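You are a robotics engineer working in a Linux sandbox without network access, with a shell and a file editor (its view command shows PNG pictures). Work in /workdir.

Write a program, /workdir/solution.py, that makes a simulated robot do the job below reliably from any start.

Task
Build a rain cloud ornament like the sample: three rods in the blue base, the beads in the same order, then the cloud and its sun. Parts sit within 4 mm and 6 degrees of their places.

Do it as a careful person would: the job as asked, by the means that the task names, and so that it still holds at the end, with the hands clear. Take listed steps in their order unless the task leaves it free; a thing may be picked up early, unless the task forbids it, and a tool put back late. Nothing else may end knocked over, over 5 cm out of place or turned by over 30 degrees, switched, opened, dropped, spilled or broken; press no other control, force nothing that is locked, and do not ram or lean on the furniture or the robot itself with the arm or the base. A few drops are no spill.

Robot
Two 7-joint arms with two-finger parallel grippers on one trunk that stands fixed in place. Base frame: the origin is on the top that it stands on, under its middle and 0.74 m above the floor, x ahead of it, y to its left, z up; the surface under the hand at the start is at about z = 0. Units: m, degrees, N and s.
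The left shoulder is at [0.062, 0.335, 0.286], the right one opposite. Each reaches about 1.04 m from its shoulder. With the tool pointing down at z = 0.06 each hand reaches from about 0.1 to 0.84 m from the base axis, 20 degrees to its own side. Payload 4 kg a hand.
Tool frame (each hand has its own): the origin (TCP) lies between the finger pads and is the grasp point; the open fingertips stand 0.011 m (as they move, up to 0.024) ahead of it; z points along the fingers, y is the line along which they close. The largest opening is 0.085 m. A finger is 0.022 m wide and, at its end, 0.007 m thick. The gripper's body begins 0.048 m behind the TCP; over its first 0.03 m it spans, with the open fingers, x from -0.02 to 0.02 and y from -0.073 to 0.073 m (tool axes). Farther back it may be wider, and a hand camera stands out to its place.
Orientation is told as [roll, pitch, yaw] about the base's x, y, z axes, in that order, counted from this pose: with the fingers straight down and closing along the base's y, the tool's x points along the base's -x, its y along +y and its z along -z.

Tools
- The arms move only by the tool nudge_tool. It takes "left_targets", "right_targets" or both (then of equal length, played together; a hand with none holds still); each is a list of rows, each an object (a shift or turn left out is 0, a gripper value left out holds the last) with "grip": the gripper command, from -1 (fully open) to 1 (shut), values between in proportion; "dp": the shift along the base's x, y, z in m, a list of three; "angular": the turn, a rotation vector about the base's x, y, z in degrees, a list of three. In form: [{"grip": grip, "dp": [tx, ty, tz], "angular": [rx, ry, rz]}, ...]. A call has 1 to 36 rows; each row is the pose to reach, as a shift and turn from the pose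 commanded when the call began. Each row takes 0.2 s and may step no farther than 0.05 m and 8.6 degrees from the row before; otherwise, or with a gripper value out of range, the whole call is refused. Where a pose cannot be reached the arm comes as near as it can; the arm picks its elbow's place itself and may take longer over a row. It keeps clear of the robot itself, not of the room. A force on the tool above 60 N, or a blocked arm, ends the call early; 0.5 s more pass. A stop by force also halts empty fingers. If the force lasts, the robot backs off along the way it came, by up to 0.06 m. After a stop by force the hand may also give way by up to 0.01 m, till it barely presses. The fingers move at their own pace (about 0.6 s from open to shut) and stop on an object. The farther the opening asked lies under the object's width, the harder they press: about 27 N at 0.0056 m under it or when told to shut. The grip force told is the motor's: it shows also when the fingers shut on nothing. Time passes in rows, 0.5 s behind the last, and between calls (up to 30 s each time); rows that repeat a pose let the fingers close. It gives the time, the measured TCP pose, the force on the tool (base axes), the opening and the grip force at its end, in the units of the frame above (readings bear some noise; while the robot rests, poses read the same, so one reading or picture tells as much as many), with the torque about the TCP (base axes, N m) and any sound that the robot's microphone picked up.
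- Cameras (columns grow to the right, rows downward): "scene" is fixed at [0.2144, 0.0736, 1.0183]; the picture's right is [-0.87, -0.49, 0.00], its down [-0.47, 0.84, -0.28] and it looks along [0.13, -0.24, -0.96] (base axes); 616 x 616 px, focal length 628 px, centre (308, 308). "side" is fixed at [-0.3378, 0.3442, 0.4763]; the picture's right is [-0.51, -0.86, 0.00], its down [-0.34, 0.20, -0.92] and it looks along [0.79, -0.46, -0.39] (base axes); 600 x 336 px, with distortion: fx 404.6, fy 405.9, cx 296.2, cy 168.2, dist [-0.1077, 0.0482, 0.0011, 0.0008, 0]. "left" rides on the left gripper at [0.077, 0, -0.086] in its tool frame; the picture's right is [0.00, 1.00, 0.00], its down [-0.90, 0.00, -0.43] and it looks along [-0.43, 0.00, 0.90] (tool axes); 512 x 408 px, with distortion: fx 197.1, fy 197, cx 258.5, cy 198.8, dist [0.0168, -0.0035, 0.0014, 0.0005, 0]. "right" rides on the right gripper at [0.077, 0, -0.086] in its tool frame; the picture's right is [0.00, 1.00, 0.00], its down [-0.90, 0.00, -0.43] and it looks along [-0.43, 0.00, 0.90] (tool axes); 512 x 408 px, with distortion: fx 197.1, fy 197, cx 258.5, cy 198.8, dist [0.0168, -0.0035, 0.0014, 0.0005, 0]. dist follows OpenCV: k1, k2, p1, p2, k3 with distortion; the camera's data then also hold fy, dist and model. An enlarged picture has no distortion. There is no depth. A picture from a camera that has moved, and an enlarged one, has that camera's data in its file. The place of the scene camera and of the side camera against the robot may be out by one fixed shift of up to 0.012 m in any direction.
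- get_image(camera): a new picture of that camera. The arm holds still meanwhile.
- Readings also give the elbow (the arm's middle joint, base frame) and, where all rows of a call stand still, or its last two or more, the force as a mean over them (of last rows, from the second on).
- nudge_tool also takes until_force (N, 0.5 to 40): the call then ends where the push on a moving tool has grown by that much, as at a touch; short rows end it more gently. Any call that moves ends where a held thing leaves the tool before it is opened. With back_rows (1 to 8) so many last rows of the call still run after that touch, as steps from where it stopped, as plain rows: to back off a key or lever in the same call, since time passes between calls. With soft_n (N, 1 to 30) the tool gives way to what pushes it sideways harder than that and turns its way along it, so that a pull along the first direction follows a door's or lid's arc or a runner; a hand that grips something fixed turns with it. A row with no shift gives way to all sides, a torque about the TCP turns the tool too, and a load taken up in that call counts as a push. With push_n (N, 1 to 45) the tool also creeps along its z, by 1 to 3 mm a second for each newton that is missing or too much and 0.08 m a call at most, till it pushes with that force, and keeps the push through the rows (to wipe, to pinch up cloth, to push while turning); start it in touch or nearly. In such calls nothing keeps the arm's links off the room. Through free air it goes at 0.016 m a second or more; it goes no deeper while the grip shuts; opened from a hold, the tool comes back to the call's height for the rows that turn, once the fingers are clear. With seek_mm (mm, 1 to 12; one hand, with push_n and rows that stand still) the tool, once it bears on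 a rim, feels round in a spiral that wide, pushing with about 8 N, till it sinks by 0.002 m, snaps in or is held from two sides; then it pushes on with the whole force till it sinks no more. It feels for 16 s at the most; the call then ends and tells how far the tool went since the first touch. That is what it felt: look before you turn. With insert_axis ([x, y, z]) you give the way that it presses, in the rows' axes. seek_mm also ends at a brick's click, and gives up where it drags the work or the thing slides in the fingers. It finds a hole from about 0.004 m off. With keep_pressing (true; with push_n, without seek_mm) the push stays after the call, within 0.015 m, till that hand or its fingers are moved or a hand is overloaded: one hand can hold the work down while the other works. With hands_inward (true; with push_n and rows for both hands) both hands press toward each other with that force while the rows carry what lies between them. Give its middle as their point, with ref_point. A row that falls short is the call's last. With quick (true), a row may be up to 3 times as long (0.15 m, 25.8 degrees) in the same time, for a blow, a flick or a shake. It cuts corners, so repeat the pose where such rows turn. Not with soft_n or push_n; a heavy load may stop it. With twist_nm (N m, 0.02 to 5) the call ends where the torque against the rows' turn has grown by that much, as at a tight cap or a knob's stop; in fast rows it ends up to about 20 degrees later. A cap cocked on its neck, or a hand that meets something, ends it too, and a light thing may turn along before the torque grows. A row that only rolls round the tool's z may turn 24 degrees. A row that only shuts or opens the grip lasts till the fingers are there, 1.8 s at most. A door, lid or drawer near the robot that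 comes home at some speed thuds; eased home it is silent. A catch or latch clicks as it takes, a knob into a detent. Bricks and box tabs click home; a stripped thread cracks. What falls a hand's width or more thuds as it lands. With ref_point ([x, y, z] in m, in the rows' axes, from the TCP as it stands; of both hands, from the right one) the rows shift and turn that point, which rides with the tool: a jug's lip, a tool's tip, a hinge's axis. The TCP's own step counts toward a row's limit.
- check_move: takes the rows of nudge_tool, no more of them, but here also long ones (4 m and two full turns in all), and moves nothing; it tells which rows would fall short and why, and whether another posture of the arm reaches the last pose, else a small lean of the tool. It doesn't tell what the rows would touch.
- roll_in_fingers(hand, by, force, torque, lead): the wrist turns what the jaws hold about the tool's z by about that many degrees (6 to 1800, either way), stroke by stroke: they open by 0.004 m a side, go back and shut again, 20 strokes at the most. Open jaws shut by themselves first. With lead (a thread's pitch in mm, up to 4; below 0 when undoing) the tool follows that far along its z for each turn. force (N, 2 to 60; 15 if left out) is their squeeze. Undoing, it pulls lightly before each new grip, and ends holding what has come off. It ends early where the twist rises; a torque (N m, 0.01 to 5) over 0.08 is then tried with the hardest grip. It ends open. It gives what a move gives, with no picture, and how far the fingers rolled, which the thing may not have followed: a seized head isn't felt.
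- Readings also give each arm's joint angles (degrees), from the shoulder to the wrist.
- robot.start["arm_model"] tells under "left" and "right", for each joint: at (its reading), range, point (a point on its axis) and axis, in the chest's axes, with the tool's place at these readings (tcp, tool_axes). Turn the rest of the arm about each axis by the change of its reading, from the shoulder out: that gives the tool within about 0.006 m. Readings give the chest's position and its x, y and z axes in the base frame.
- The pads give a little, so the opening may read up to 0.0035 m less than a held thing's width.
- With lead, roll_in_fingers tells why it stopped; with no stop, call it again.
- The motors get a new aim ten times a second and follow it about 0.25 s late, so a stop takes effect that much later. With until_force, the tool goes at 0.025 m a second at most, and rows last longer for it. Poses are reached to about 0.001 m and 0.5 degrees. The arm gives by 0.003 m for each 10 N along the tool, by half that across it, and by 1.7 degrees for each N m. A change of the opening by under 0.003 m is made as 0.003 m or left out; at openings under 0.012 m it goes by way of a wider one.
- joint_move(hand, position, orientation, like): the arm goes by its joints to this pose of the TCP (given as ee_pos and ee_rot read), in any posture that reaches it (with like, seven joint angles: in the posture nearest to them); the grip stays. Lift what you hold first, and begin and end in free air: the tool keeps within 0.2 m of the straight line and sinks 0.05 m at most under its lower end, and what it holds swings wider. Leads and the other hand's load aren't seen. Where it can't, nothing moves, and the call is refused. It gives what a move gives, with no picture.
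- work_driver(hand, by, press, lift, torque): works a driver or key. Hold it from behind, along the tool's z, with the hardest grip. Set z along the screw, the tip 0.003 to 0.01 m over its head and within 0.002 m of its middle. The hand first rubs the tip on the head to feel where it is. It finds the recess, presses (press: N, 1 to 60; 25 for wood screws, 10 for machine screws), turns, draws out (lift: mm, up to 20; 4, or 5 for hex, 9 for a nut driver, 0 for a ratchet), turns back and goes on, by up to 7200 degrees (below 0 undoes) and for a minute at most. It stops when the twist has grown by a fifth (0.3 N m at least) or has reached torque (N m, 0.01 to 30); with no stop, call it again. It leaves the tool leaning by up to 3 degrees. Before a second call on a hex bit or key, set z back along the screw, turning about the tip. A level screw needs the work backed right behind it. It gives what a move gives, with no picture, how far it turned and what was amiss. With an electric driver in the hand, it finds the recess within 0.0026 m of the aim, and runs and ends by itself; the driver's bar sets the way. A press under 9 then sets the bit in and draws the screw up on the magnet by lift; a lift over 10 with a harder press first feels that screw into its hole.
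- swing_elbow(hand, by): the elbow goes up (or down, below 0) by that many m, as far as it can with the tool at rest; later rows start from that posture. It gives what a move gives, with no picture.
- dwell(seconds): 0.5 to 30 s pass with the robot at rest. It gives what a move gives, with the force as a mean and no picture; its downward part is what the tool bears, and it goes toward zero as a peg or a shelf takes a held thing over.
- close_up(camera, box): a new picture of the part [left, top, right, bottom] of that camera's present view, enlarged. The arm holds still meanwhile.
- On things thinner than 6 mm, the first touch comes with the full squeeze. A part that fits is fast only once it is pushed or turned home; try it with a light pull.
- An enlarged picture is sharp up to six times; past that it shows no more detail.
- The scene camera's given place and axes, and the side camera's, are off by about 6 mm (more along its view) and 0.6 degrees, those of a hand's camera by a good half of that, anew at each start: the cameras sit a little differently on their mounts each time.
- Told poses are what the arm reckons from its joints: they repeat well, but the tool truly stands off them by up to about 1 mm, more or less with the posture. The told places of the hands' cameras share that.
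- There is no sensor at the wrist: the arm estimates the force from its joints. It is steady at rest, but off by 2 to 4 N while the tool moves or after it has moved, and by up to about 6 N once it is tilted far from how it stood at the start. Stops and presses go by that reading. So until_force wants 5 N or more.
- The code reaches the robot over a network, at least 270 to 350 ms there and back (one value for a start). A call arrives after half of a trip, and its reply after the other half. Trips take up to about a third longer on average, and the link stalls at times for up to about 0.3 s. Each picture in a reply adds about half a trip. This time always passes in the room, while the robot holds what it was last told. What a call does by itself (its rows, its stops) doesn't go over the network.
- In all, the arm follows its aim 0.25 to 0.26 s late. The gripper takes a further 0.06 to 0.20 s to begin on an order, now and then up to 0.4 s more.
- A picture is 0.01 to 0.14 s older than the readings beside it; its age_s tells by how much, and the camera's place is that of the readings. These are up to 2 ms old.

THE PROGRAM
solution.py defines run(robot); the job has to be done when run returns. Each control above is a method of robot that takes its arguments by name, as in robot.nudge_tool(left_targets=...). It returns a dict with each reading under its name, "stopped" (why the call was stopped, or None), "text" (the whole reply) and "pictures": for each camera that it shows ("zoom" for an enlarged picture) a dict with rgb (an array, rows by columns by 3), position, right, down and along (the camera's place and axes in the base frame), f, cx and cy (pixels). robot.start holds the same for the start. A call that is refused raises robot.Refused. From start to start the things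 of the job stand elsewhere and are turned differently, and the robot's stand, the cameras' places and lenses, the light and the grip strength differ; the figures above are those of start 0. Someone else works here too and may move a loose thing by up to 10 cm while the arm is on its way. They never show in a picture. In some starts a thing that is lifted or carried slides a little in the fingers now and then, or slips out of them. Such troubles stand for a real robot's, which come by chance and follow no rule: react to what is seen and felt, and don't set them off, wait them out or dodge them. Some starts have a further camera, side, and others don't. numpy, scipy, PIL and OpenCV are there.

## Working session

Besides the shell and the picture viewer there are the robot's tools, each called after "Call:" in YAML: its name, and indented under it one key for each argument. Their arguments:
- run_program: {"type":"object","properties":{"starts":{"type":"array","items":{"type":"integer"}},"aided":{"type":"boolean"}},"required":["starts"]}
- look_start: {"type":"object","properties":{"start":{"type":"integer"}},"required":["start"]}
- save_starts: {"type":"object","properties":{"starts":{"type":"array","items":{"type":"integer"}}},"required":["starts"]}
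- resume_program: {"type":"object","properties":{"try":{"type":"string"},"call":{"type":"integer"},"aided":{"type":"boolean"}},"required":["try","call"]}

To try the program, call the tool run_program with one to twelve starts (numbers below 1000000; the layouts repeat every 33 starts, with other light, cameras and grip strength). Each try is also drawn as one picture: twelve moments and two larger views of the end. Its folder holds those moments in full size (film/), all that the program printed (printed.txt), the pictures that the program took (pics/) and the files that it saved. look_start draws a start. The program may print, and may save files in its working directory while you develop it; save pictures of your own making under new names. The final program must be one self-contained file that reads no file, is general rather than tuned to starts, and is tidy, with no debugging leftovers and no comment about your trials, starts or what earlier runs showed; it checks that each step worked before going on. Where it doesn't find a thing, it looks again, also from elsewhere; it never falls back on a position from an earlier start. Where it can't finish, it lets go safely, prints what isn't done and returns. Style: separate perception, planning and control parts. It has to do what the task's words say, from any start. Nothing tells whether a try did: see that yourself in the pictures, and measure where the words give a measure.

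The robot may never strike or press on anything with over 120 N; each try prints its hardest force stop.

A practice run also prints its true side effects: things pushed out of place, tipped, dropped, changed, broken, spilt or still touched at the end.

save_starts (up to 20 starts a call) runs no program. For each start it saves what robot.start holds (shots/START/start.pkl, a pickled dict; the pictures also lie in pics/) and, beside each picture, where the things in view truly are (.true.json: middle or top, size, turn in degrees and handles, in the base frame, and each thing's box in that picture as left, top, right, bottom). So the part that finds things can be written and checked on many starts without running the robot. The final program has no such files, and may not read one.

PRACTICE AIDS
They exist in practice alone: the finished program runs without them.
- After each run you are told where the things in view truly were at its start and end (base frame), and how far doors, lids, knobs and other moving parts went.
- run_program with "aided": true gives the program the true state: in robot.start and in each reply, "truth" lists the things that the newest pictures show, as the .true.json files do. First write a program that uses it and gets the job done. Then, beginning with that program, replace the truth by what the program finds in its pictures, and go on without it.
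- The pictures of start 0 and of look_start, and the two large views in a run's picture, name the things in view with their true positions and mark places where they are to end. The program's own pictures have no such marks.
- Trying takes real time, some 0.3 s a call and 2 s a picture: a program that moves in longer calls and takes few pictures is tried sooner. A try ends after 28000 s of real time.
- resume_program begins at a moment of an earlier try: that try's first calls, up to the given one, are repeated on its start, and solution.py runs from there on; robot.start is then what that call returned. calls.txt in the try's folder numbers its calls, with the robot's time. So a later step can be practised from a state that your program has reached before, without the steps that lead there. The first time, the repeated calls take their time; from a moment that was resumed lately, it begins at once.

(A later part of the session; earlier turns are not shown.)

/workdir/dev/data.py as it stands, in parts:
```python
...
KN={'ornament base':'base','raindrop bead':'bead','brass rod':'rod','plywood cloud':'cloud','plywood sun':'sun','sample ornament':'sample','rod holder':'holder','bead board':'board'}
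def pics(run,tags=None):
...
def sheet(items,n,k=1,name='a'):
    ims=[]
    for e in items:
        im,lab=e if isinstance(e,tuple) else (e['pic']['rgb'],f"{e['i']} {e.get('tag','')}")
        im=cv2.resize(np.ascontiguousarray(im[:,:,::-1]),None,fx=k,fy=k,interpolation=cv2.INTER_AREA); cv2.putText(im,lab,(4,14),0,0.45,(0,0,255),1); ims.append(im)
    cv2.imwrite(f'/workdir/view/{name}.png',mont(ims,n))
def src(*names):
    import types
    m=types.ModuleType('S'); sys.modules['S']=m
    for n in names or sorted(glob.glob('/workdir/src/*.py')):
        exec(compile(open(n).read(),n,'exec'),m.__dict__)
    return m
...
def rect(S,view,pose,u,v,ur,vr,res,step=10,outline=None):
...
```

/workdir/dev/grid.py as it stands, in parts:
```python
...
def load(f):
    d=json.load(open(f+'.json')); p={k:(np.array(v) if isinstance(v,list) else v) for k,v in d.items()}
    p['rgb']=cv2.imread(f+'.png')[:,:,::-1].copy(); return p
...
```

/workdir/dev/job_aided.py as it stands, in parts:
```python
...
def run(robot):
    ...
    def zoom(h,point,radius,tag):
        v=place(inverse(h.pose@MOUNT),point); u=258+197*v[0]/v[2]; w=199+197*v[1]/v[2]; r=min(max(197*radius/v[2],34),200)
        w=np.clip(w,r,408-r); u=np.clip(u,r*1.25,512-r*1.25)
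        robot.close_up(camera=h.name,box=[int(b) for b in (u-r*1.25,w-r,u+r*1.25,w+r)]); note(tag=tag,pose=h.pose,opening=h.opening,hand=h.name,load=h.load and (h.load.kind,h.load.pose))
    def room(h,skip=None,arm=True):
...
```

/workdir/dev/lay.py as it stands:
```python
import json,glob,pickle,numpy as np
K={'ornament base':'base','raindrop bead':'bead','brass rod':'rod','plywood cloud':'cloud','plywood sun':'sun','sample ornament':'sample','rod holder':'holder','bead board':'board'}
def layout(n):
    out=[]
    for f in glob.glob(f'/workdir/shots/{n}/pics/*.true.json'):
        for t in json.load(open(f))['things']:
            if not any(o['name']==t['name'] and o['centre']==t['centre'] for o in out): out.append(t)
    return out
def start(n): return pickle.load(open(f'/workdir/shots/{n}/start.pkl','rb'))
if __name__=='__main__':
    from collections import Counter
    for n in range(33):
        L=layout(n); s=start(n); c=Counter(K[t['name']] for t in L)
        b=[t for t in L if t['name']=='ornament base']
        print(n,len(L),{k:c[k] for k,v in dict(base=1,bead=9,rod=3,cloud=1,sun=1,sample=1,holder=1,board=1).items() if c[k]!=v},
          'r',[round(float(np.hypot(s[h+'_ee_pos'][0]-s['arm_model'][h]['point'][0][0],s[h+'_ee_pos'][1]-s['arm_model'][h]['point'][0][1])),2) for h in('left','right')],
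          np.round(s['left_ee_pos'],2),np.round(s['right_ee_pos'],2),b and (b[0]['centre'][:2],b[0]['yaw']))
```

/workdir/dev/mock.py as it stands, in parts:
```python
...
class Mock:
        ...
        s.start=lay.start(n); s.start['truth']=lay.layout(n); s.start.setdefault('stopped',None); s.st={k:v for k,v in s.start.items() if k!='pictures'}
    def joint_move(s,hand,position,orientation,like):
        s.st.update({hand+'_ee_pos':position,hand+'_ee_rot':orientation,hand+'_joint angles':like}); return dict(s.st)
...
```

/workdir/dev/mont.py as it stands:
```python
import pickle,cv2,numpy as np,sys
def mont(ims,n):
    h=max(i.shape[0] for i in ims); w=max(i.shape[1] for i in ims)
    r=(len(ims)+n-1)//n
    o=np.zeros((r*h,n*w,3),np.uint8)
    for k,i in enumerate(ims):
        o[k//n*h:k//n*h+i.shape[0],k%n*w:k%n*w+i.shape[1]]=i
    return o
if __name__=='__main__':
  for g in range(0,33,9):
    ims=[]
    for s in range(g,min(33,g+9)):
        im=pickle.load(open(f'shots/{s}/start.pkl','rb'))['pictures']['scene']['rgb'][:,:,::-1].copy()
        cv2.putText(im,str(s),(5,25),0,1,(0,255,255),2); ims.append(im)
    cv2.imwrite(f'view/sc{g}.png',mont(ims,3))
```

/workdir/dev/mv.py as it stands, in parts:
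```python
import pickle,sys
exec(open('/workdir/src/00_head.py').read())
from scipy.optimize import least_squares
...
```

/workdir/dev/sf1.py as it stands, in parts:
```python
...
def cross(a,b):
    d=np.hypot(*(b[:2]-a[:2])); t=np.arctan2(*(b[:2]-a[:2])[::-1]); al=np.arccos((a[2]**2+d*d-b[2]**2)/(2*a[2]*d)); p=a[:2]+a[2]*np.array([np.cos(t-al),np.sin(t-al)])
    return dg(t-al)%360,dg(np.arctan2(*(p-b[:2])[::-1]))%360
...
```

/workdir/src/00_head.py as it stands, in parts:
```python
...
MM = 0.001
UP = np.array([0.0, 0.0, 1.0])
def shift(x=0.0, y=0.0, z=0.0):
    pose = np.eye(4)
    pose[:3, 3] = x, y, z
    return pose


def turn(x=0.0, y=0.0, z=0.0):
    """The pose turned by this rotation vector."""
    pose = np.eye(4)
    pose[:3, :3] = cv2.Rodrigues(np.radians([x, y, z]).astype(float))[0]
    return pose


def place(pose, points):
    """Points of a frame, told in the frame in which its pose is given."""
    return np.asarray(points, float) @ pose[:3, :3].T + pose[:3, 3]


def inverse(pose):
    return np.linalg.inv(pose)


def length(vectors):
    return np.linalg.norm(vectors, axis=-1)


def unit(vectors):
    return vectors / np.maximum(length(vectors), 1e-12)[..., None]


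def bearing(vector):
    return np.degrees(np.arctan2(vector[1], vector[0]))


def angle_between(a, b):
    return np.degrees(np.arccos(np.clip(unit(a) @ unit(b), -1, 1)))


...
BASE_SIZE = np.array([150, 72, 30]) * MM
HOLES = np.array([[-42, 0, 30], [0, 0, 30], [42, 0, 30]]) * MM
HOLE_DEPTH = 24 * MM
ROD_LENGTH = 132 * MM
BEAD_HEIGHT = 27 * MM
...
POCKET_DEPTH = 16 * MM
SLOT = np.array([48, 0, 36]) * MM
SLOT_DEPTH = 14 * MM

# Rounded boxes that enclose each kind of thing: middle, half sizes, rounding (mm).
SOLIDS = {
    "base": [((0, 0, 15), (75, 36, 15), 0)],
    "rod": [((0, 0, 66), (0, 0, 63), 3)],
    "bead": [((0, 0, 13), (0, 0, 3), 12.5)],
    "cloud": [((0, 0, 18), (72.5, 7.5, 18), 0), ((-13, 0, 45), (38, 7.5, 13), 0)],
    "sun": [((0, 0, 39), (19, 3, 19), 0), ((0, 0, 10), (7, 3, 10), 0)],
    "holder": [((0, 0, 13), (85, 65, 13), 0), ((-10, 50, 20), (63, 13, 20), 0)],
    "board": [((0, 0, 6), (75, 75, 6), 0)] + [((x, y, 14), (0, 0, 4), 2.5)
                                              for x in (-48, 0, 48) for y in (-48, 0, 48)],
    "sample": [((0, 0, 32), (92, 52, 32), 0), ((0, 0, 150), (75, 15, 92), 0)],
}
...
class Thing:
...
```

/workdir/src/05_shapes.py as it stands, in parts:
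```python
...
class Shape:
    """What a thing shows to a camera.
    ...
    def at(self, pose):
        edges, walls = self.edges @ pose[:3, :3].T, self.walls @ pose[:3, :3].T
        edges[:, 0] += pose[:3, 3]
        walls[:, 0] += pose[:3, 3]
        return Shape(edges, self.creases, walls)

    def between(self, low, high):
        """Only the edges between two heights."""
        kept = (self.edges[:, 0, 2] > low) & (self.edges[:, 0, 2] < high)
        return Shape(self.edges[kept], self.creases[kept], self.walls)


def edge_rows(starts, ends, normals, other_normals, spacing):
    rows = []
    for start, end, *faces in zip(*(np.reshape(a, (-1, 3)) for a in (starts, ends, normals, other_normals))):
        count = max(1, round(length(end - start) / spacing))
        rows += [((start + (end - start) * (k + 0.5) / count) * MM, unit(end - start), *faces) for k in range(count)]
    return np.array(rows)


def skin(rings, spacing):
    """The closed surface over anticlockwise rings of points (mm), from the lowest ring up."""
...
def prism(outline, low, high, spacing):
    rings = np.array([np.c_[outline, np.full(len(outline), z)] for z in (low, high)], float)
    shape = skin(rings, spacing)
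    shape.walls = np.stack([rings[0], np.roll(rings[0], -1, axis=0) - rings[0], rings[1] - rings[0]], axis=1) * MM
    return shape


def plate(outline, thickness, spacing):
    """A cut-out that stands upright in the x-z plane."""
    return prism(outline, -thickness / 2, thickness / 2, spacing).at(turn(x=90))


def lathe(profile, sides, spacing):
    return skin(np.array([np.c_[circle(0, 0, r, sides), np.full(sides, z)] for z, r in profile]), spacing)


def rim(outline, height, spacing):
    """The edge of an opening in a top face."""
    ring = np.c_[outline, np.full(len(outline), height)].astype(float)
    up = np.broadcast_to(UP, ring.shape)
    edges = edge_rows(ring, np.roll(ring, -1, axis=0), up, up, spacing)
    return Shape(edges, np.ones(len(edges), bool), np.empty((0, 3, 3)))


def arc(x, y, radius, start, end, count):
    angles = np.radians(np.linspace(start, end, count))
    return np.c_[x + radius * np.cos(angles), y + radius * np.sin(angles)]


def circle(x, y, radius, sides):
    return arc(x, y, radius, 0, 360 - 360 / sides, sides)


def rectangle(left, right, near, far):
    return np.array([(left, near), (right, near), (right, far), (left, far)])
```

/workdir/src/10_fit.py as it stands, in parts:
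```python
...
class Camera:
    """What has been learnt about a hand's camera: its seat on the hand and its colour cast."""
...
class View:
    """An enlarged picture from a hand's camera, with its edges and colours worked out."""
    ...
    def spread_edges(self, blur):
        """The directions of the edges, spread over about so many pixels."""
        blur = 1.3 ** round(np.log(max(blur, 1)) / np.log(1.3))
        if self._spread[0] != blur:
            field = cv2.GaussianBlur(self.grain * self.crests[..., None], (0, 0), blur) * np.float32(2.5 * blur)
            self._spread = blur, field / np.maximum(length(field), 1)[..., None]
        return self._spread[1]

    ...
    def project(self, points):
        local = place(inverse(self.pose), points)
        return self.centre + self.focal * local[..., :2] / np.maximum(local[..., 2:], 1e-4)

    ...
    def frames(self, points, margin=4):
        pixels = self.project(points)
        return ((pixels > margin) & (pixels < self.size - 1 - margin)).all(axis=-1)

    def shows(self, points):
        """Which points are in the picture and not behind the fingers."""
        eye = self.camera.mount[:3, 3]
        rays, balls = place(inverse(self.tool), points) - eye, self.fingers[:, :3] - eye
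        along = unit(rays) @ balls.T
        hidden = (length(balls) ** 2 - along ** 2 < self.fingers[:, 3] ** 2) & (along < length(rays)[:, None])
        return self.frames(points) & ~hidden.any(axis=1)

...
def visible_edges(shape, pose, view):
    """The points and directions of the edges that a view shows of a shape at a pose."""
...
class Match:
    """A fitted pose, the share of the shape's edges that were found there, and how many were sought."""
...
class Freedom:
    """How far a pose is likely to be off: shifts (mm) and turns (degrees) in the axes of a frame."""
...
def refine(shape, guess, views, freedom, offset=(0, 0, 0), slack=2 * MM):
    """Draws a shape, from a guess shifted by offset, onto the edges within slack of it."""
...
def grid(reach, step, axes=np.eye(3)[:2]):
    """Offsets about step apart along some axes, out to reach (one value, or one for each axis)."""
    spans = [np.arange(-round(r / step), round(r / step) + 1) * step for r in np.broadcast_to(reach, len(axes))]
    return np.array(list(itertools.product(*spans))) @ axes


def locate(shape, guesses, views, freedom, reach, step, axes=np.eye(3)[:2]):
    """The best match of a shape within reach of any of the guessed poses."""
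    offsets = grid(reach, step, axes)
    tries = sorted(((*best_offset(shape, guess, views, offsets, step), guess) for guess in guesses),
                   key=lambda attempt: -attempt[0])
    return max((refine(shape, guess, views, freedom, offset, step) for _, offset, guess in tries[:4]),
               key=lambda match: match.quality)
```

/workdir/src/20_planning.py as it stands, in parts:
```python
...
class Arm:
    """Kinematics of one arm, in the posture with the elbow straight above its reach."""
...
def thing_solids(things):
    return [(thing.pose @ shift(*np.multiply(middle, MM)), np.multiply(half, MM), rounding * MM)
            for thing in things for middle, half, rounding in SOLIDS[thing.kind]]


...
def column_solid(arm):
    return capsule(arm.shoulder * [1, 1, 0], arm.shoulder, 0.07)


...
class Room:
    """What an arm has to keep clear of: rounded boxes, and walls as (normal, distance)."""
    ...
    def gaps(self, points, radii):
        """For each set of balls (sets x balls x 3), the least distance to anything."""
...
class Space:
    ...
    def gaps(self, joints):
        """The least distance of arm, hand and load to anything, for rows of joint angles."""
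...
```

View /workdir/view/a.png

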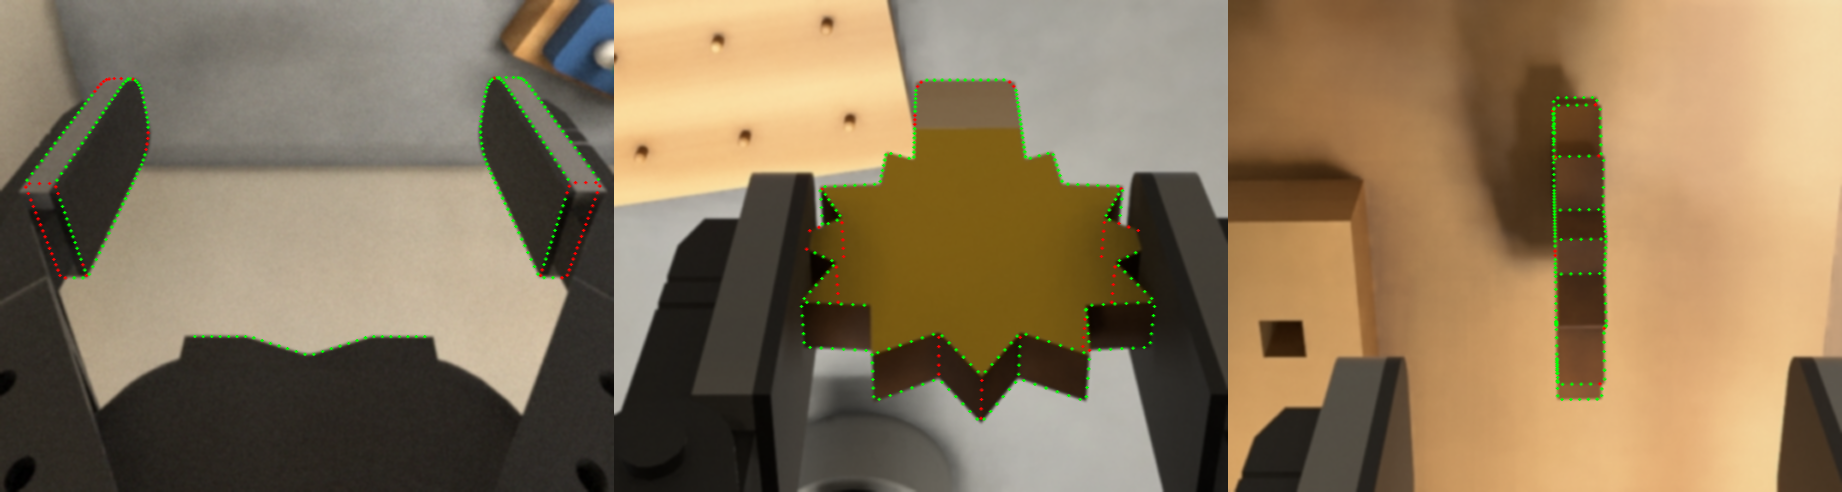

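```bash
cd /workdir && sed -i 's/SLOT = np.array(\[48, 0, 36\])/SLOT = np.array([41.9, 0, 36.1])/' src/00_head.py && python - <<'EOF'
p='/workdir/src/00_head.py'
s=open(p).read()
s=s.replace('''SLOT_DEPTH = 14 * MM
''','''SLOT_DEPTH = 14 * MM
ROD_TOP = BASE_SIZE[2] - HOLE_DEPTH + ROD_LENGTH
CLOUD_SEAT = shift(z=ROD_TOP - POCKET_DEPTH)
SUN_IN_CLOUD = shift(*SLOT) @ shift(z=-SLOT_DEPTH)
BASE_IN_SAMPLE = shift(z=40 * MM)
RODS_IN_HOLDER = [shift(x * MM, 50 * MM, 10 * MM) for x in (-55, -10, 35)]
SUN_IN_HOLDER = shift(55 * MM, 5 * MM, 10 * MM)


def bead_seat(rod, level):
    return shift(*HOLES[rod]) @ shift(z=level * BEAD_HEIGHT)

''')
s=s.replace('''"holder": [((0, 0, 13), (85, 65, 13), 0), ((-10, 50, 20), (63, 13, 20), 0)],''','''"holder": [((0, 0, 12.5), (85, 65, 12.5), 0), ((-10, 50, 20), (65, 12.5, 20), 0)],''')
s=s.replace('''"sample": [((0, 0, 32), (92, 52, 32), 0), ((0, 0, 150), (75, 15, 92), 0)],''','''"sample": [((0, 0, 20), (90, 50, 20), 0), ((0, 0, 55), (75, 36, 15), 2), ((0, 0, 157), (70, 10, 85), 6)],''')
s=s.replace('''"bead": [((0, 0, 13), (0, 0, 3), 12.5)],''','''"bead": [((0, 0, 12.5), (0, 0, 3.5), 12.5)],''')
open(p,'w').write(s)
EOF
cat > src/06_models.py <<'EOF'
def finger_shape():
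    """The pads of the wide open fingers and the ridge of the palm, in the tool frame."""
    pad = plate(np.vstack([[(-11.9, -26.1), (12.5, -26.1)], arc(3.4, 2.8, 9.1, 0, 90, 6),
                           arc(-2.8, 2.8, 9.1, 90, 180, 6)]), 5.1, 1.5)
    ridge = np.array([(10.65, y, -49.1 if y else -51.2) for y in (-14.7, -7.4, 0, 7.4, 14.7)])
    return pad.at(shift(y=45.7 * MM)) + pad.at(shift(y=-45.7 * MM)) + wire(ridge, 1)


def make_shapes():
    corners = [(65, 26, 0), (-65, 26, 90), (-65, -26, 180), (65, -26, 270)]
    block = prism(np.vstack([arc(x, y, 10, start, start + 90, 4) for x, y, start in corners]), 0, 30, 4)
    rod = lathe([(0, 1.25), (2.7, 3), (129.3, 3), (132, 1.25)], 16, 2.5)
    bead = lathe([(0, 8.4), (3.6, 11.1), (8.9, 12.5), (14.6, 11.8), (21.7, 8.7), (27, 5.45)], 24, 2.5)
    cloud = plate(np.vstack([arc(55.7, 18.05, 18.05, -90, 90, 19), arc(5.5, 30.4, 20.9, 16, 120, 12),
                             arc(-28.6, 33.85, 24.4, 31, 170, 16), arc(-55.8, 17.15, 17.15, 81, 270, 19)]), 14.7, 3)
    star = np.where(np.arange(21) % 2, 15.6, 21)[:, None] * arc(0, 0, 1, -60, 240, 21) + (0, 39)
    taper = np.array([np.c_[rectangle(-x, x, -y, y), np.full(4, z)] for x, y, z in ((6, 2, 0), (7, 3, 2.5))])
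    sun = plate(np.vstack([[(7, 2.5), (7, 22.4)], star, [(-7, 22.4), (-7, 2.5)]]), 6, 1.5) + skin(taper, 1.5)
    slot = rim(rectangle(-7.2, 7.2, -3.1, 3.1), 0, 1).at(shift(*SLOT))
    return {
        "fingers": finger_shape(),
        "base": sum((rim(circle(x, 0, 3.2, 12), 29.2, 4) for x in HOLES[:, 0] / MM), block),
        "rod": rod,
        "rod tip": rod.between(ROD_LENGTH - 20 * MM, 1),
        "bead": bead + rim(circle(0, 0, 3.5, 16), 27, 2) + rim(circle(0, 0, 3.5, 16), 0, 2).at(turn(x=180)),
        "cloud": cloud + slot,
        "sun": sun,
        "sun head": sun.between(SLOT_DEPTH + 3 * MM, 1),
        "board": prism(rectangle(-75, 75, -75, 75), 0, 12, 6),
        "holder": (prism(rectangle(-85, 85, -37.3, 65), 0, 24.8, 6) + prism(rectangle(-85, 85, -65, -52.3), 0, 24.8, 6)
                   + prism(rectangle(-75, 55, 38, 62), 24.8, 40, 4)).between(0.001, 1),
        "sample": prism(rectangle(-90, 90, -50, 50), 0, 40, 6) + (block + cloud.at(CLOUD_SEAT)).at(BASE_IN_SAMPLE),
    }


SHAPES = make_shapes()
EOF
python - <<'EOF'
p='/workdir/src/05_shapes.py'
s=open(p).read()
a=s.index("def rim("); b=s.index("def arc(")
s=s[:a]+'''def wire(points, spacing, facing=(1, 0, 0)):
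    """Edges from point to point (mm) that show from one side."""
    normals = np.broadcast_to(facing, points[1:].shape)
    edges = edge_rows(points[:-1], points[1:], normals, normals, spacing)
    return Shape(edges, np.ones(len(edges), bool), np.empty((0, 3, 3)))


def rim(outline, height, spacing):
    """The edge of an opening in a top face."""
    return wire(np.c_[np.r_[outline, outline[:1]], np.full(len(outline) + 1, height)], spacing, UP)


'''+s[b:]
open(p,'w').write(s)
EOF
cat > src/12_scene.py <<'EOF'


def colours(tones):
    """Which of these tones are blue, teal, warm (wood, brass or yellow) or plain grey."""
    red, green, blue = np.moveaxis(tones, -1, 0)
    cool = np.maximum(green, blue) - red > 0.27
    return {"blue": cool & (blue - green > 0.1), "teal": cool & (blue - green <= 0.1),
            "warm": red - blue > 0.19, "grey": ~cool & (red - blue < 0.09)}


def colour_cast(views):
    """The tint of the grey table, as the commonest tint of the least warm pixels."""
    tones = np.log(np.vstack([view.rgb[::6, ::6].reshape(-1, 3) for view in views]) + 8)
    tints = tones - tones[:, 1:2]
    warmth = tints[:, 0] - tints[:, 2]
    cast = np.zeros(3)
    for window in (0.2, 0.12, 0.08, 0.06):
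        cast = np.median(tints[np.abs(warmth - (cast[0] - cast[2])) < window], axis=0)
    return cast


CELL = 4 * MM
PLAN = np.dstack(np.meshgrid(np.arange(-0.32, 1.0, CELL), np.arange(-1.0, 0.9, CELL), 0.0))


def plan_share(views, colour, height):
    """For each cell of the table plan at a height, the share of its views that see this colour."""
    votes, seen = np.zeros((2, *PLAN.shape[:2]), np.float32)
    for view in views:
        framed = view.frames(PLAN + height * UP, 1)
        votes += framed & colours(view.tones(PLAN + height * UP))[colour]
        seen += framed
    return votes / np.maximum(seen, 1)


def table_outline(views, known_points):
    """The sides (normal, distance) of the convex area that is seen or known to be free of walls."""
    grey = ndimage.binary_opening(plan_share(views, "grey", 0.0) > 0.55, iterations=6)
    labels, count = ndimage.label(grey)
    areas = np.bincount(labels.ravel(), grey.ravel())
    points = np.vstack([PLAN[grey & (labels == areas.argmax())], known_points])[:, :2]
    corners = cv2.approxPolyDP(cv2.convexHull(np.float32(points)), 0.006, True)[:, 0]
    normals = unit(np.roll(corners, -1, axis=0) - corners)[:, ::-1] * [1, -1]
    return np.c_[normals, (normals * corners).sum(axis=1)]


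def peaks(scores, floor, spacing):
    """The cells of the local maxima above a floor, best first."""
    cells = np.argwhere((scores > floor) & (scores >= ndimage.maximum_filter(scores, 2 * spacing + 1)))
    kept = []
    for cell in sorted(map(tuple, cells), key=lambda cell: -scores[cell]):
        if all(np.abs(np.subtract(cell, other)).max() > spacing for other in kept):
            kept.append(cell)
    return kept


def patches(share, half_sizes, count):
    """The likeliest poses on the table of a rectangle that stands out in a plan of one colour."""
    span = int(length(np.array(half_sizes)) / CELL) + 5
    offsets = np.dstack(np.meshgrid(*[np.arange(-span, span + 1) * CELL] * 2))
    yaws, scores = np.arange(0, 180, 7.5), []
    for yaw in yaws:
        beyond = (np.abs(offsets @ turn(z=yaw)[:2, :2]) - half_sizes).max(axis=2)
        inside, around = beyond <= 0, (beyond > CELL) & (beyond < 4 * CELL)
        scores.append(cv2.filter2D(share, -1, inside / inside.sum() - around / around.sum()))
    best = np.argmax(scores, axis=0)
    return [shift(*PLAN[cell]) @ turn(z=yaws[best[cell]]) for cell in peaks(np.max(scores, axis=0), 0.2, 6)[:count]]


def bead_colour(pose, views):
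    """The colour that most of a bead's flanks show."""
    votes = {"white": 0.0, "blue": 0.0, "teal": 0.0}
    middle = place(pose, (0, 0, 13 * MM))
    for view in views:
        ring = middle + circle(0, 0, 6 * MM, 16) @ view.pose[:3, :2].T
        seen = colours(view.tones(ring[None])[0])
        seen["white"] = ~seen["blue"] & ~seen["teal"]
        for colour in votes:
            votes[colour] += (seen[colour] & view.shows(ring)).sum()
    return max(votes, key=votes.get)


def lettered_side(pose, views):
    """-1 or 1 for the long side of a base that bears the lettering; 0 where the views don't tell."""
    evidence = 0.0
    for side, view in itertools.product((-1, 1), views):
        face = place(pose, (grid((50, 5), 1, np.eye(3)[::2]) + (0, side * 36, 15)) * MM)
        squareness = side * unit(view.pose[:3, 3] - face.mean(axis=0)) @ pose[:3, 1]
        if squareness > 0.25 and view.shows(face).all():
            red = view.tones(face[None])[0, :, 0]
            low, high = np.percentile(red, (15, 85))
            evidence += side * squareness * np.clip((high - low - 0.4) / 0.15, -1, 1)
    return int(np.sign(evidence)) if abs(evidence) > 0.2 else 0


def bead_poses(centre, floor, yaw_step):
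    """A bead upright, upside down and on its side in every direction, with its middle over a point."""
    foot = shift(centre[0], centre[1], floor)
    return [foot, foot @ shift(z=BEAD_HEIGHT) @ turn(x=180)] + [
        foot @ shift(z=12 * MM) @ turn(z=yaw) @ turn(y=106) @ shift(z=-12.5 * MM) for yaw in range(0, 360, yaw_step)]


def locate_bead(centre, floor, views, reach, step):
    upright, inverted, *lying = bead_poses(centre, floor, 20)
    standing = Freedom((50, 50, 1), (1, 1, 0.1))
    matches = [locate(SHAPES["bead"], guesses, views, freedom, reach, step) for guesses, freedom in
               (([upright], standing), ([inverted], standing), (lying, Freedom((50, 50, 1), (6, 6, 20))))]
    return max(zip(matches, (0.04, -0.04, 0)), key=lambda pair: pair[0].quality + pair[1])[0]


class Scene:
    """What is known of the table: its things, the robot's fixed parts and the room's outline."""

    # Colour, height and half sizes (mm) by which each large thing shows in the table plan.
    PATCHES = {"sample": ("blue", 60, (75, 36)), "base": ("blue", 22, (75, 36)), "holder": ("warm", 18, (85, 65)),
               "board": ("warm", 9, (75, 75)), "cloud": ("warm", 42, (62, 6))}

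    def __init__(self, fixed):
        self.fixed, self.things, self.walls = fixed, [], None

    def all(self, *kinds):
        return [thing for thing in self.things if thing.kind in kinds]

    def one(self, kind):
        return next(iter(self.all(kind)), None)

    def room(self, without=(), extra=(), leeway=0.0):
        solids = thing_solids([thing for thing in self.things if thing not in without])
        return Room(self.fixed + solids + list(extra), self.walls + (0, 0, leeway))

    def floor(self, points):
        """The height of what a loose thing would rest on at each point."""
        height = np.zeros(np.shape(points)[:-1])
        for pose, half, rounding in thing_solids(self.all("board", "holder", "base")):
            if not rounding:
                over = (np.abs(place(inverse(pose), points))[..., :2] < half[:2]).all(axis=-1)
                height = np.maximum(height, over * (pose[2, 3] + half[2]))
        return height

    def clear_views(self, point, views, without=()):
        """The views in which nothing known hides a point."""
        room = self.room(without)
        return [view for view in views if view.frames(point, -8)
                and room.gaps(np.linspace(point, view.pose[:3, 3], 60)[None], 0.0)[0] > 2 * MM]

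    def find_large(self, kind, views):
        """Adds the thing of this kind, standing on the table, if the views show it."""
        colour, height, half_sizes = self.PATCHES[kind]
        best = Match(None)
        for patch in patches(plan_share(views, colour, height * MM), np.multiply(half_sizes, MM), 5):
            clear = self.clear_views(place(patch, (0, 0, height * MM)), views)
            if clear:
                near = [view for view in views if view.frames(place(patch, SHAPES[kind].edges[::9, 0])).any()]
                guesses = [patch @ turn(z=flip + yaw) for flip in (0, 180) for yaw in np.arange(-9, 10, 3)]
                match = locate(SHAPES[kind], guesses, near, RESTING, 0.018, 3 * MM)
                best = max(best, match, key=lambda option: option.quality)
        if best.quality > 0.42 and best.count > 100:
            self.things.append(Thing(kind, best.pose))
        return best

    def find_beads(self, views):
        """Adds every bead that the views show and that is not yet known."""
        cells = np.dstack(np.meshgrid(*[np.arange(PLAN[0, 0, k], PLAN[-1, -1, k], CELL / 2) for k in (0, 1)], 0.0))
        cells[..., 2] = self.floor(cells) + 12 * MM
        roundness = np.zeros(cells.shape[:2])
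        for view in views:
            framed = view.frames(cells) & (cells[..., :2] @ self.walls[:, :2].T < self.walls[:, 2]).all(axis=2)
            roundness[framed] = np.maximum(roundness[framed], ball_scores(view, cells[framed], 12.4 * MM))
        matches = []
        for cell in peaks(roundness, 0.42, 4)[:40]:
            clear = self.clear_views(cells[cell], views)
            if clear:
                matches.append((locate_bead(cells[cell], cells[cell][2] - 12 * MM, clear, 3 * MM, 1.5 * MM), clear))
        for match, clear in sorted(matches, key=lambda pair: -pair[0].quality):
            bead = Thing("bead", match.pose, bead_colour(match.pose, clear))
            if match.quality > 0.5 and all(length(bead.middle - other.middle) > 0.02 for other in self.all("bead")):
                self.things.append(bead)
        return matches


def ball_scores(view, centres, radius):
    """How well the outline of a ball at each centre lies on the edges of a view."""
    if not len(centres):
        return np.zeros(0)
    sight = unit(centres - view.pose[:3, 3])
    down = unit(np.cross(sight, view.pose[:3, 0]))
    right = np.cross(down, sight)
    field, scores = view.spread_edges(1.7), np.zeros(len(centres))
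    for x, y in circle(0, 0, 1, 14):
        pixels = np.clip(np.rint(view.project(centres + radius * (x * right + y * down))), 0, view.size - 1).astype(int)
        scores += field[pixels[:, 1], pixels[:, 0]] @ (x * x - y * y, 2 * x * y)
    return scores / 14


def calibrate(view):
    """Sets a camera's seat on its hand from a view of the open fingers; tells whether that worked."""
    camera = view.pose
    view.fingers = view.fingers[:0]
    guesses = [shift(*(camera[:3, 2] * depth)) @ view.tool for depth in np.arange(-14, 15, 2) * MM]
    match = locate(SHAPES["fingers"], guesses, [view], Freedom((5, 5, 7), (0.5, 0.5, 0.5), camera),
                   0.012, 0.8 * MM, camera[:3, :2].T)
    if match.quality > 0.6:
        view.camera.mount = inverse(match.pose) @ camera
    return match.quality > 0.6
EOF
cat > dev/t_scene.py <<'EOF'
from data import *
import lay,time
S=src(); out=[]
def undist(p):
    K=np.array([[p['f'],0,p['cx']-.5],[0,p['fy'],p['cy']-.5],[0,0,1]]); f=p['f']*1.9; K2=np.array([[f,0,(p['cx']-120)*1.9-.5],[0,f,(p['cy']-192)*1.9-.5],[0,0,1]])
    m=cv2.initUndistortRectifyMap(K,np.array(p['dist']),None,K2,(512,410),cv2.CV_32FC1)
    return dict(p,rgb=cv2.remap(p['rgb'],*m,cv2.INTER_CUBIC),f=f,cx=K2[0,2]+.5,cy=K2[1,2]+.5)
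def cams(s):
    st=lay.start(s); C={}
    for h in('left','right'):
        C[h]=S.Camera(S.MOUNT,np.zeros(3))
        if not S.calibrate(S.View(undist(st['pictures'][h]),C[h],.085)): print('cal failed',s,h)
    return C
if __name__=='__main__':
  for s in map(int,sys.argv[1:]):
    C=cams(s); st=lay.start(s); t0=time.time()
    E=pics(f'007_start{s}',['survey']); V=[S.View(e['pic'],C[e['hand']],.085) for e in E]
    for h in C: C[h].cast=S.colour_cast([v for v in V if v.camera is C[h]])
    arms=[S.Arm(st['arm_model'][h],np.array(st['chest position'])) for h in C]
    sc=S.Scene(S.MAST_SOLIDS+[S.column_solid(a) for a in arms]); sc.walls=S.table_outline(V,[a.shoulder for a in arms])
    L=lay.layout(s); msg=[]
    for k in sc.PATCHES:
        m=sc.find_large(k,V); T=[t for t in L if KN[t['name']]==k]
        msg.append(f"{k} {m.quality:.2f}"+(f" {S.length(m.pose[:2,3]-T[0]['centre'][:2])*1000:.1f} {(S.bearing(m.pose[:3,0])-T[0]['yaw']+90)%360-90:.0f}" if T and m.pose is not None else ''))
    t1=time.time(); M=sc.find_beads(V)
    print(s,[C[h].cast for h in C],' | '.join(msg),'letter',S.lettered_side(sc.one('base').pose,V),S.lettered_side(sc.one('sample').pose@S.BASE_IN_SAMPLE,V) if sc.one('sample') else None,round(t1-t0,1),round(time.time()-t1,1))
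    B=np.array([t['centre'] for t in L if KN[t['name']]=='bead'])
    print('   ',' '.join(f"{m.quality:.2f}/{S.length(B-S.Thing('bead',m.pose).middle).min()*1000:.0f}/{S.Thing('bead',m.pose).lean:.0f}{S.bead_colour(m.pose,c)[0]}" for m,c in sorted(M,key=lambda p:-p[0].quality)[:12]))
    acc=np.zeros(S.PLAN.shape); n=np.zeros(S.PLAN.shape[:2])
    for v in V: f=v.frames(S.PLAN,1); acc+=np.exp(v.tones(S.PLAN))*f[...,None]; n+=f
    im=np.clip(acc/np.maximum(n,1)[...,None],0,255).astype(np.uint8); d=(S.PLAN[...,:2]@sc.walls[:,:2].T-sc.walls[:,2]).max(2); im[np.abs(d)<.003]=(255,0,0); out.append((im,str(s)))
    if s==22:
        b=sc.one('board'); v=max(V,key=lambda v:len(S.visible_edges(S.SHAPES['board'],b.pose,v)[0])); p=S.refine(S.SHAPES['board'],b.pose,[v],S.RESTING).pose
        out.append((rect(S,v,p@S.shift(z=.016),(1,0,0),(0,1,0),(-80,80),(-80,80),0.5),''))
  sheet(out,5)
EOF
cd dev && python t_scene.py 0 8 10 13 20 21 22 23
```

```text
0 [array([ 0.04,  0.  , -0.06], dtype=float32), array([ 0.01,  0.  , -0.05], dtype=float32)] sample 0.53 1.4 1 | base 0.50 2.1 181 | holder 0.73 | board 0.62 | cloud 0.36 227.9 -74 letter 1 0 5.1 3.4
    0.42/1/0w 0.41/3/1b 0.40/3/1t 0.40/3/0t 0.39/1/0w 0.39/3/1t 0.39/2/1b 0.38/2/0b 0.36/1/0w 0.34/240/109w 0.32/197/95w 0.29/285/102w
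8 [array([ 0.02,  0.  , -0.06], dtype=float32), array([ 0.02,  0.  , -0.06], dtype=float32)] sample 0.71 1.4 0 | base 0.78 2.4 -0 | holder 0.75 | board 0.83 | cloud 0.61 1.5 -0 letter 0 0 5.4 3.3
    0.60/3/0b 0.59/3/0b 0.59/3/0b 0.57/4/0t 0.52/3/1t 0.47/288/105w 0.47/4/0t 0.46/1/0w 0.46/2/2w 0.45/1/0w 0.28/252/112w 0.26/193/112w
10 [array([-0.02,  0.  , -0.  ], dtype=float32), array([ 0.01,  0.  , -0.02], dtype=float32)] sample 0.17 146.9 149 | base 0.80 1.7 180 | holder 0.15 | board 0.65 | cloud 0.47 2.3 -0 letter 0 None 4.0 2.8
    0.57/236/114w 0.48/3/0t 0.44/3/1b 0.44/4/0b 0.44/3/1b 0.42/4/1t 0.42/4/1t 0.38/2/1w 0.37/3/1w 0.36/3/1w 0.27/247/111w 0.18/254/0w
13 [array([-0.  ,  0.  , -0.01], dtype=float32), array([ 0.01,  0.  , -0.02], dtype=float32)] sample 0.62 0.8 -0 | base 0.79 1.1 180 | holder 0.79 | board 0.86 | cloud 0.67 1.1 0 letter 1 1 5.2 3.4
    0.57/3/2b 0.56/3/1t 0.56/2/1b 0.53/3/1t 0.53/3/2b 0.51/3/2t 0.43/2/1w 0.43/0/1w 0.39/1/1w 0.35/233/98w 0.27/214/101w 0.24/338/90w
20 [array([ 0.03,  0.  , -0.04], dtype=float32), array([ 0.03,  0.  , -0.03], dtype=float32)] sample 0.61 1.3 -0 | base 0.59 1.0 180 | holder 0.66 | board 0.69 | cloud 0.49 2.5 1 letter 1 -1 5.4 2.8
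    0.47/3/1t 0.44/3/1b 0.43/3/1t 0.42/199/99w 0.42/3/1b 0.42/3/1w 0.41/3/1t 0.39/5/105w 0.39/3/1b 0.35/1/1w 0.27/237/97w 0.23/131/103w
21 [array([-0.,  0.,  0.], dtype=float32), array([0.02, 0.  , 0.01], dtype=float32)] sample 0.59 3.0 1 | base 0.62 1.8 0 | holder 0.66 | board 0.66 | cloud 0.76 2.7 0 letter -1 -1 5.3 3.4
    0.54/4/1w 0.52/253/107w 0.45/4/1b 0.45/3/0b 0.44/2/0w 0.44/4/1t 0.44/4/1t 0.43/3/1b 0.40/3/1t 0.38/3/0w 0.36/219/105w 0.33/167/107w
22 [array([ 0.03,  0.  , -0.03], dtype=float32), array([ 0.02,  0.  , -0.06], dtype=float32)] sample 0.58 2.1 0 | base 0.54 1.4 -1 | holder 0.74 | board 0.64 | cloud 0.66 1.9 0 letter -1 0 5.0 3.0
    0.50/222/104w 0.46/195/94w 0.45/3/1b 0.44/3/1t 0.42/3/1t 0.41/3/1b 0.37/3/1w 0.37/3/1t 0.36/2/1b 0.35/0/1w 0.32/176/115w 0.27/2/1w
23 [array([ 0.04,  0.  , -0.06], dtype=float32), array([ 0.03,  0.  , -0.05], dtype=float32)] sample 0.66 2.1 -0 | base 0.65 2.2 180 | holder 0.74 | board 0.81 | cloud 0.51 1.9 0 letter 1 0 5.4 3.2
    0.56/3/0b 0.51/3/1b 0.50/4/1b 0.45/4/0t 0.43/4/1t 0.42/2/2w 0.42/1/2w 0.41/4/1t 0.36/3/1w 0.36/264/113w 0.35/267/110w 0.34/249/92w
```

View /workdir/view/a.png

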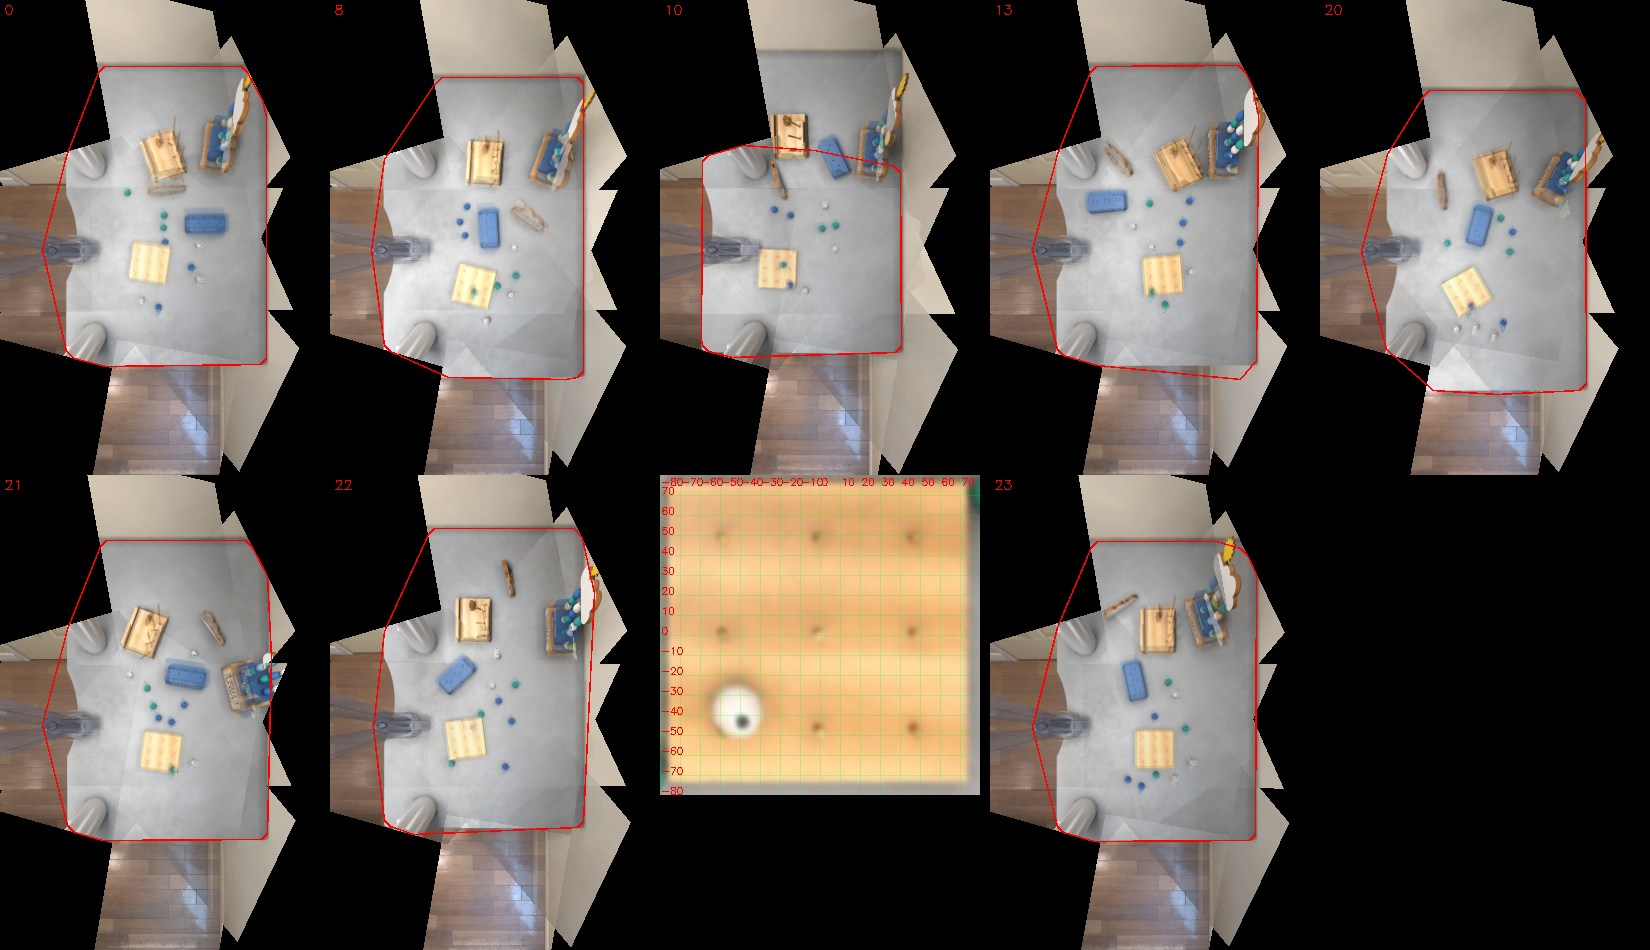

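```bash
cd /workdir/dev && python - <<'EOF'
from data import *
S=src()
for s in (21,0):
    c=pickle.load(open(f'/workdir/runs/007_start{s}/calls.pkl','rb'))
    P=lambda x:x['reply']['pictures']['zoom']
    print(s,[(c[i-1]['name'][0],round(float(S.length(np.subtract(P(c[i])['position'],P(c[i+1])['position'])))*1000,1),round(S.angle_between(np.array(P(c[i])['along']),np.array(P(c[i+1])['along'])).item(),2)) for i in range(1,200) if c[i]['name']==c[i+1]['name']=='close_up'])
    print([round(float(S.length(np.subtract(x['args']['position'],x['reply'][x['args']['hand']+'_ee_pos'])))*1000,1) for x in c if x['name']=='joint_move'][:50])
print(P(c[-1]))
i=[i for i,x in enumerate(c) if x['reply'].get('stopped')]
print(c[i[0]]['reply']['text'][-300:])
import collections
print(collections.Counter(k for s in (0,8,20,21,22) for x in pickle.load(open(f'/workdir/runs/007_start{s}/calls.pkl','rb')) for k in x['reply'] if 'times' not in k))
EOF
```

```text
21 [('j', 0.2, 0.02), ('j', 0.1, 0.02), ('j', 0.1, 0.02), ('j', 0.2, 0.01), ('j', 0.1, 0.02), ('j', 0.1, 0.02), ('n', 0.3, 0.02), ('n', 0.2, 0.01), ('n', 0.2, 0.01), ('n', 0.1, 0.02), ('n', 0.2, 0.04), ('n', 0.3, 0.02)]
[0.6, 0.6, 0.5, 0.6, 0.4, 1.0, 0.7, 0.4, 0.7, 0.1, 0.4, 0.5, 0.7, 0.3, 0.8, 0.5, 0.3, 0.7, 0.4, 0.3, 0.8, 0.2, 0.7, 0.4, 0.6, 0.6, 0.1, 0.7, 0.8, 0.7, 0.5, 0.6, 0.7, 0.5, 0.2, 166.7, 0.4, 0.5, 0.2, 0.4, 0.4, 0.7, 0.3, 0.7, 0.5, 0.6, 0.3, 0.3, 0.8, 0.6]
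0 [('j', 0.2, 0.01), ('j', 0.1, 0.01), ('j', 0.1, 0.01), ('j', 0.2, 0.02), ('j', 0.1, 0.01), ('j', 0.1, 0.01), ('n', 0.1, 0.01), ('n', 0.1, 0.0), ('n', 0.1, 0.01), ('n', 0.1, 0.02), ('n', 0.1, 0.02), ('n', 0.2, 0.01)]
[0.3, 0.3, 0.6, 0.4, 0.6, 0.3, 0.6, 0.4, 0.3, 0.8, 0.7, 1.1, 0.5, 0.6, 0.6, 0.4, 0.2, 0.5, 0.4, 0.8, 0.5, 0.5, 0.4, 0.2, 0.2, 0.9, 0.9, 0.5, 0.5, 0.7, 0.4, 0.9, 0.4, 0.6, 0.1, 0.7, 0.6, 0.3, 0.3, 0.5, 0.3, 0.3, 0.5, 0.3, 0.6, 0.3, 0.3, 0.5, 0.6, 0.4]
{'position': array([ 0.49, -0.3 ,  0.28]), 'right': array([-1.  ,  0.02, -0.  ]), 'down': array([0.  , 0.25, 0.97]), 'along': array([ 0.02,  0.97, -0.25]), 'f': 373.2, 'cx': 257.0, 'cy': 373.2, 'age_s': 0.081}
bout the tool's z of: [290.0, -180.0]
chest position: [-0.0, 0.0, 0.2859]
chest axes: [[1.0, 0.0, 0.0], [0.0, 1.0, 0.0], [0.0, 0.0, 1.0]]
stopped in row 13 (right hand): the force on the tool changed by as much as was asked; the commanded pose now lies on the row's line, as far along as the tool got
Counter({'pictures': 1856, 'stopped': 1855, 'text': 1855, 'truth': 1855, 'clock': 1463, 'left_ee_pos': 1463, 'left_ee_rot': 1463, 'left_wrist_force': 1463, 'left_moment': 1463, 'left_grip_width': 1463, 'left_gripper_force': 1463, 'left_joint angles': 1463, 'left_elbow': 1463, 'right_ee_pos': 1463, 'right_ee_rot': 1463, 'right_wrist_force': 1463, 'right_moment': 1463, 'right_grip_width': 1463, 'right_gripper_force': 1463, 'right_joint angles': 1463, 'right_elbow': 1463, 'chest position': 1463, 'chest axes': 1463, "left joints allow a turn about the tool's z of": 523, 'left_mean force': 385, 'right_mean force': 385, "right joints allow a turn about the tool's z of": 375, 'taken': 11, 'stopped in row 12 (right hand)': 7, 'stopped in row 3 (left hand)': 6, 'arm_model': 5, 'stopped in row 13 (left hand)': 4, 'stopped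 in row 6 (left hand)': 3, 'stopped in row 13 (right hand)': 2, 'stopped in row 5 (right hand)': 2, 'stopped (right hand)': 2, 'stopped in row 7 (right hand)': 2, 'stopped in row 3 (right hand)': 1, 'refused': 1, 'stopped in row 4 (right hand)': 1, 'stopped in row 12 (left hand)': 1, 'stopped in row 11 (right hand)': 1, 'stopped in row 4 (left hand)': 1})
```

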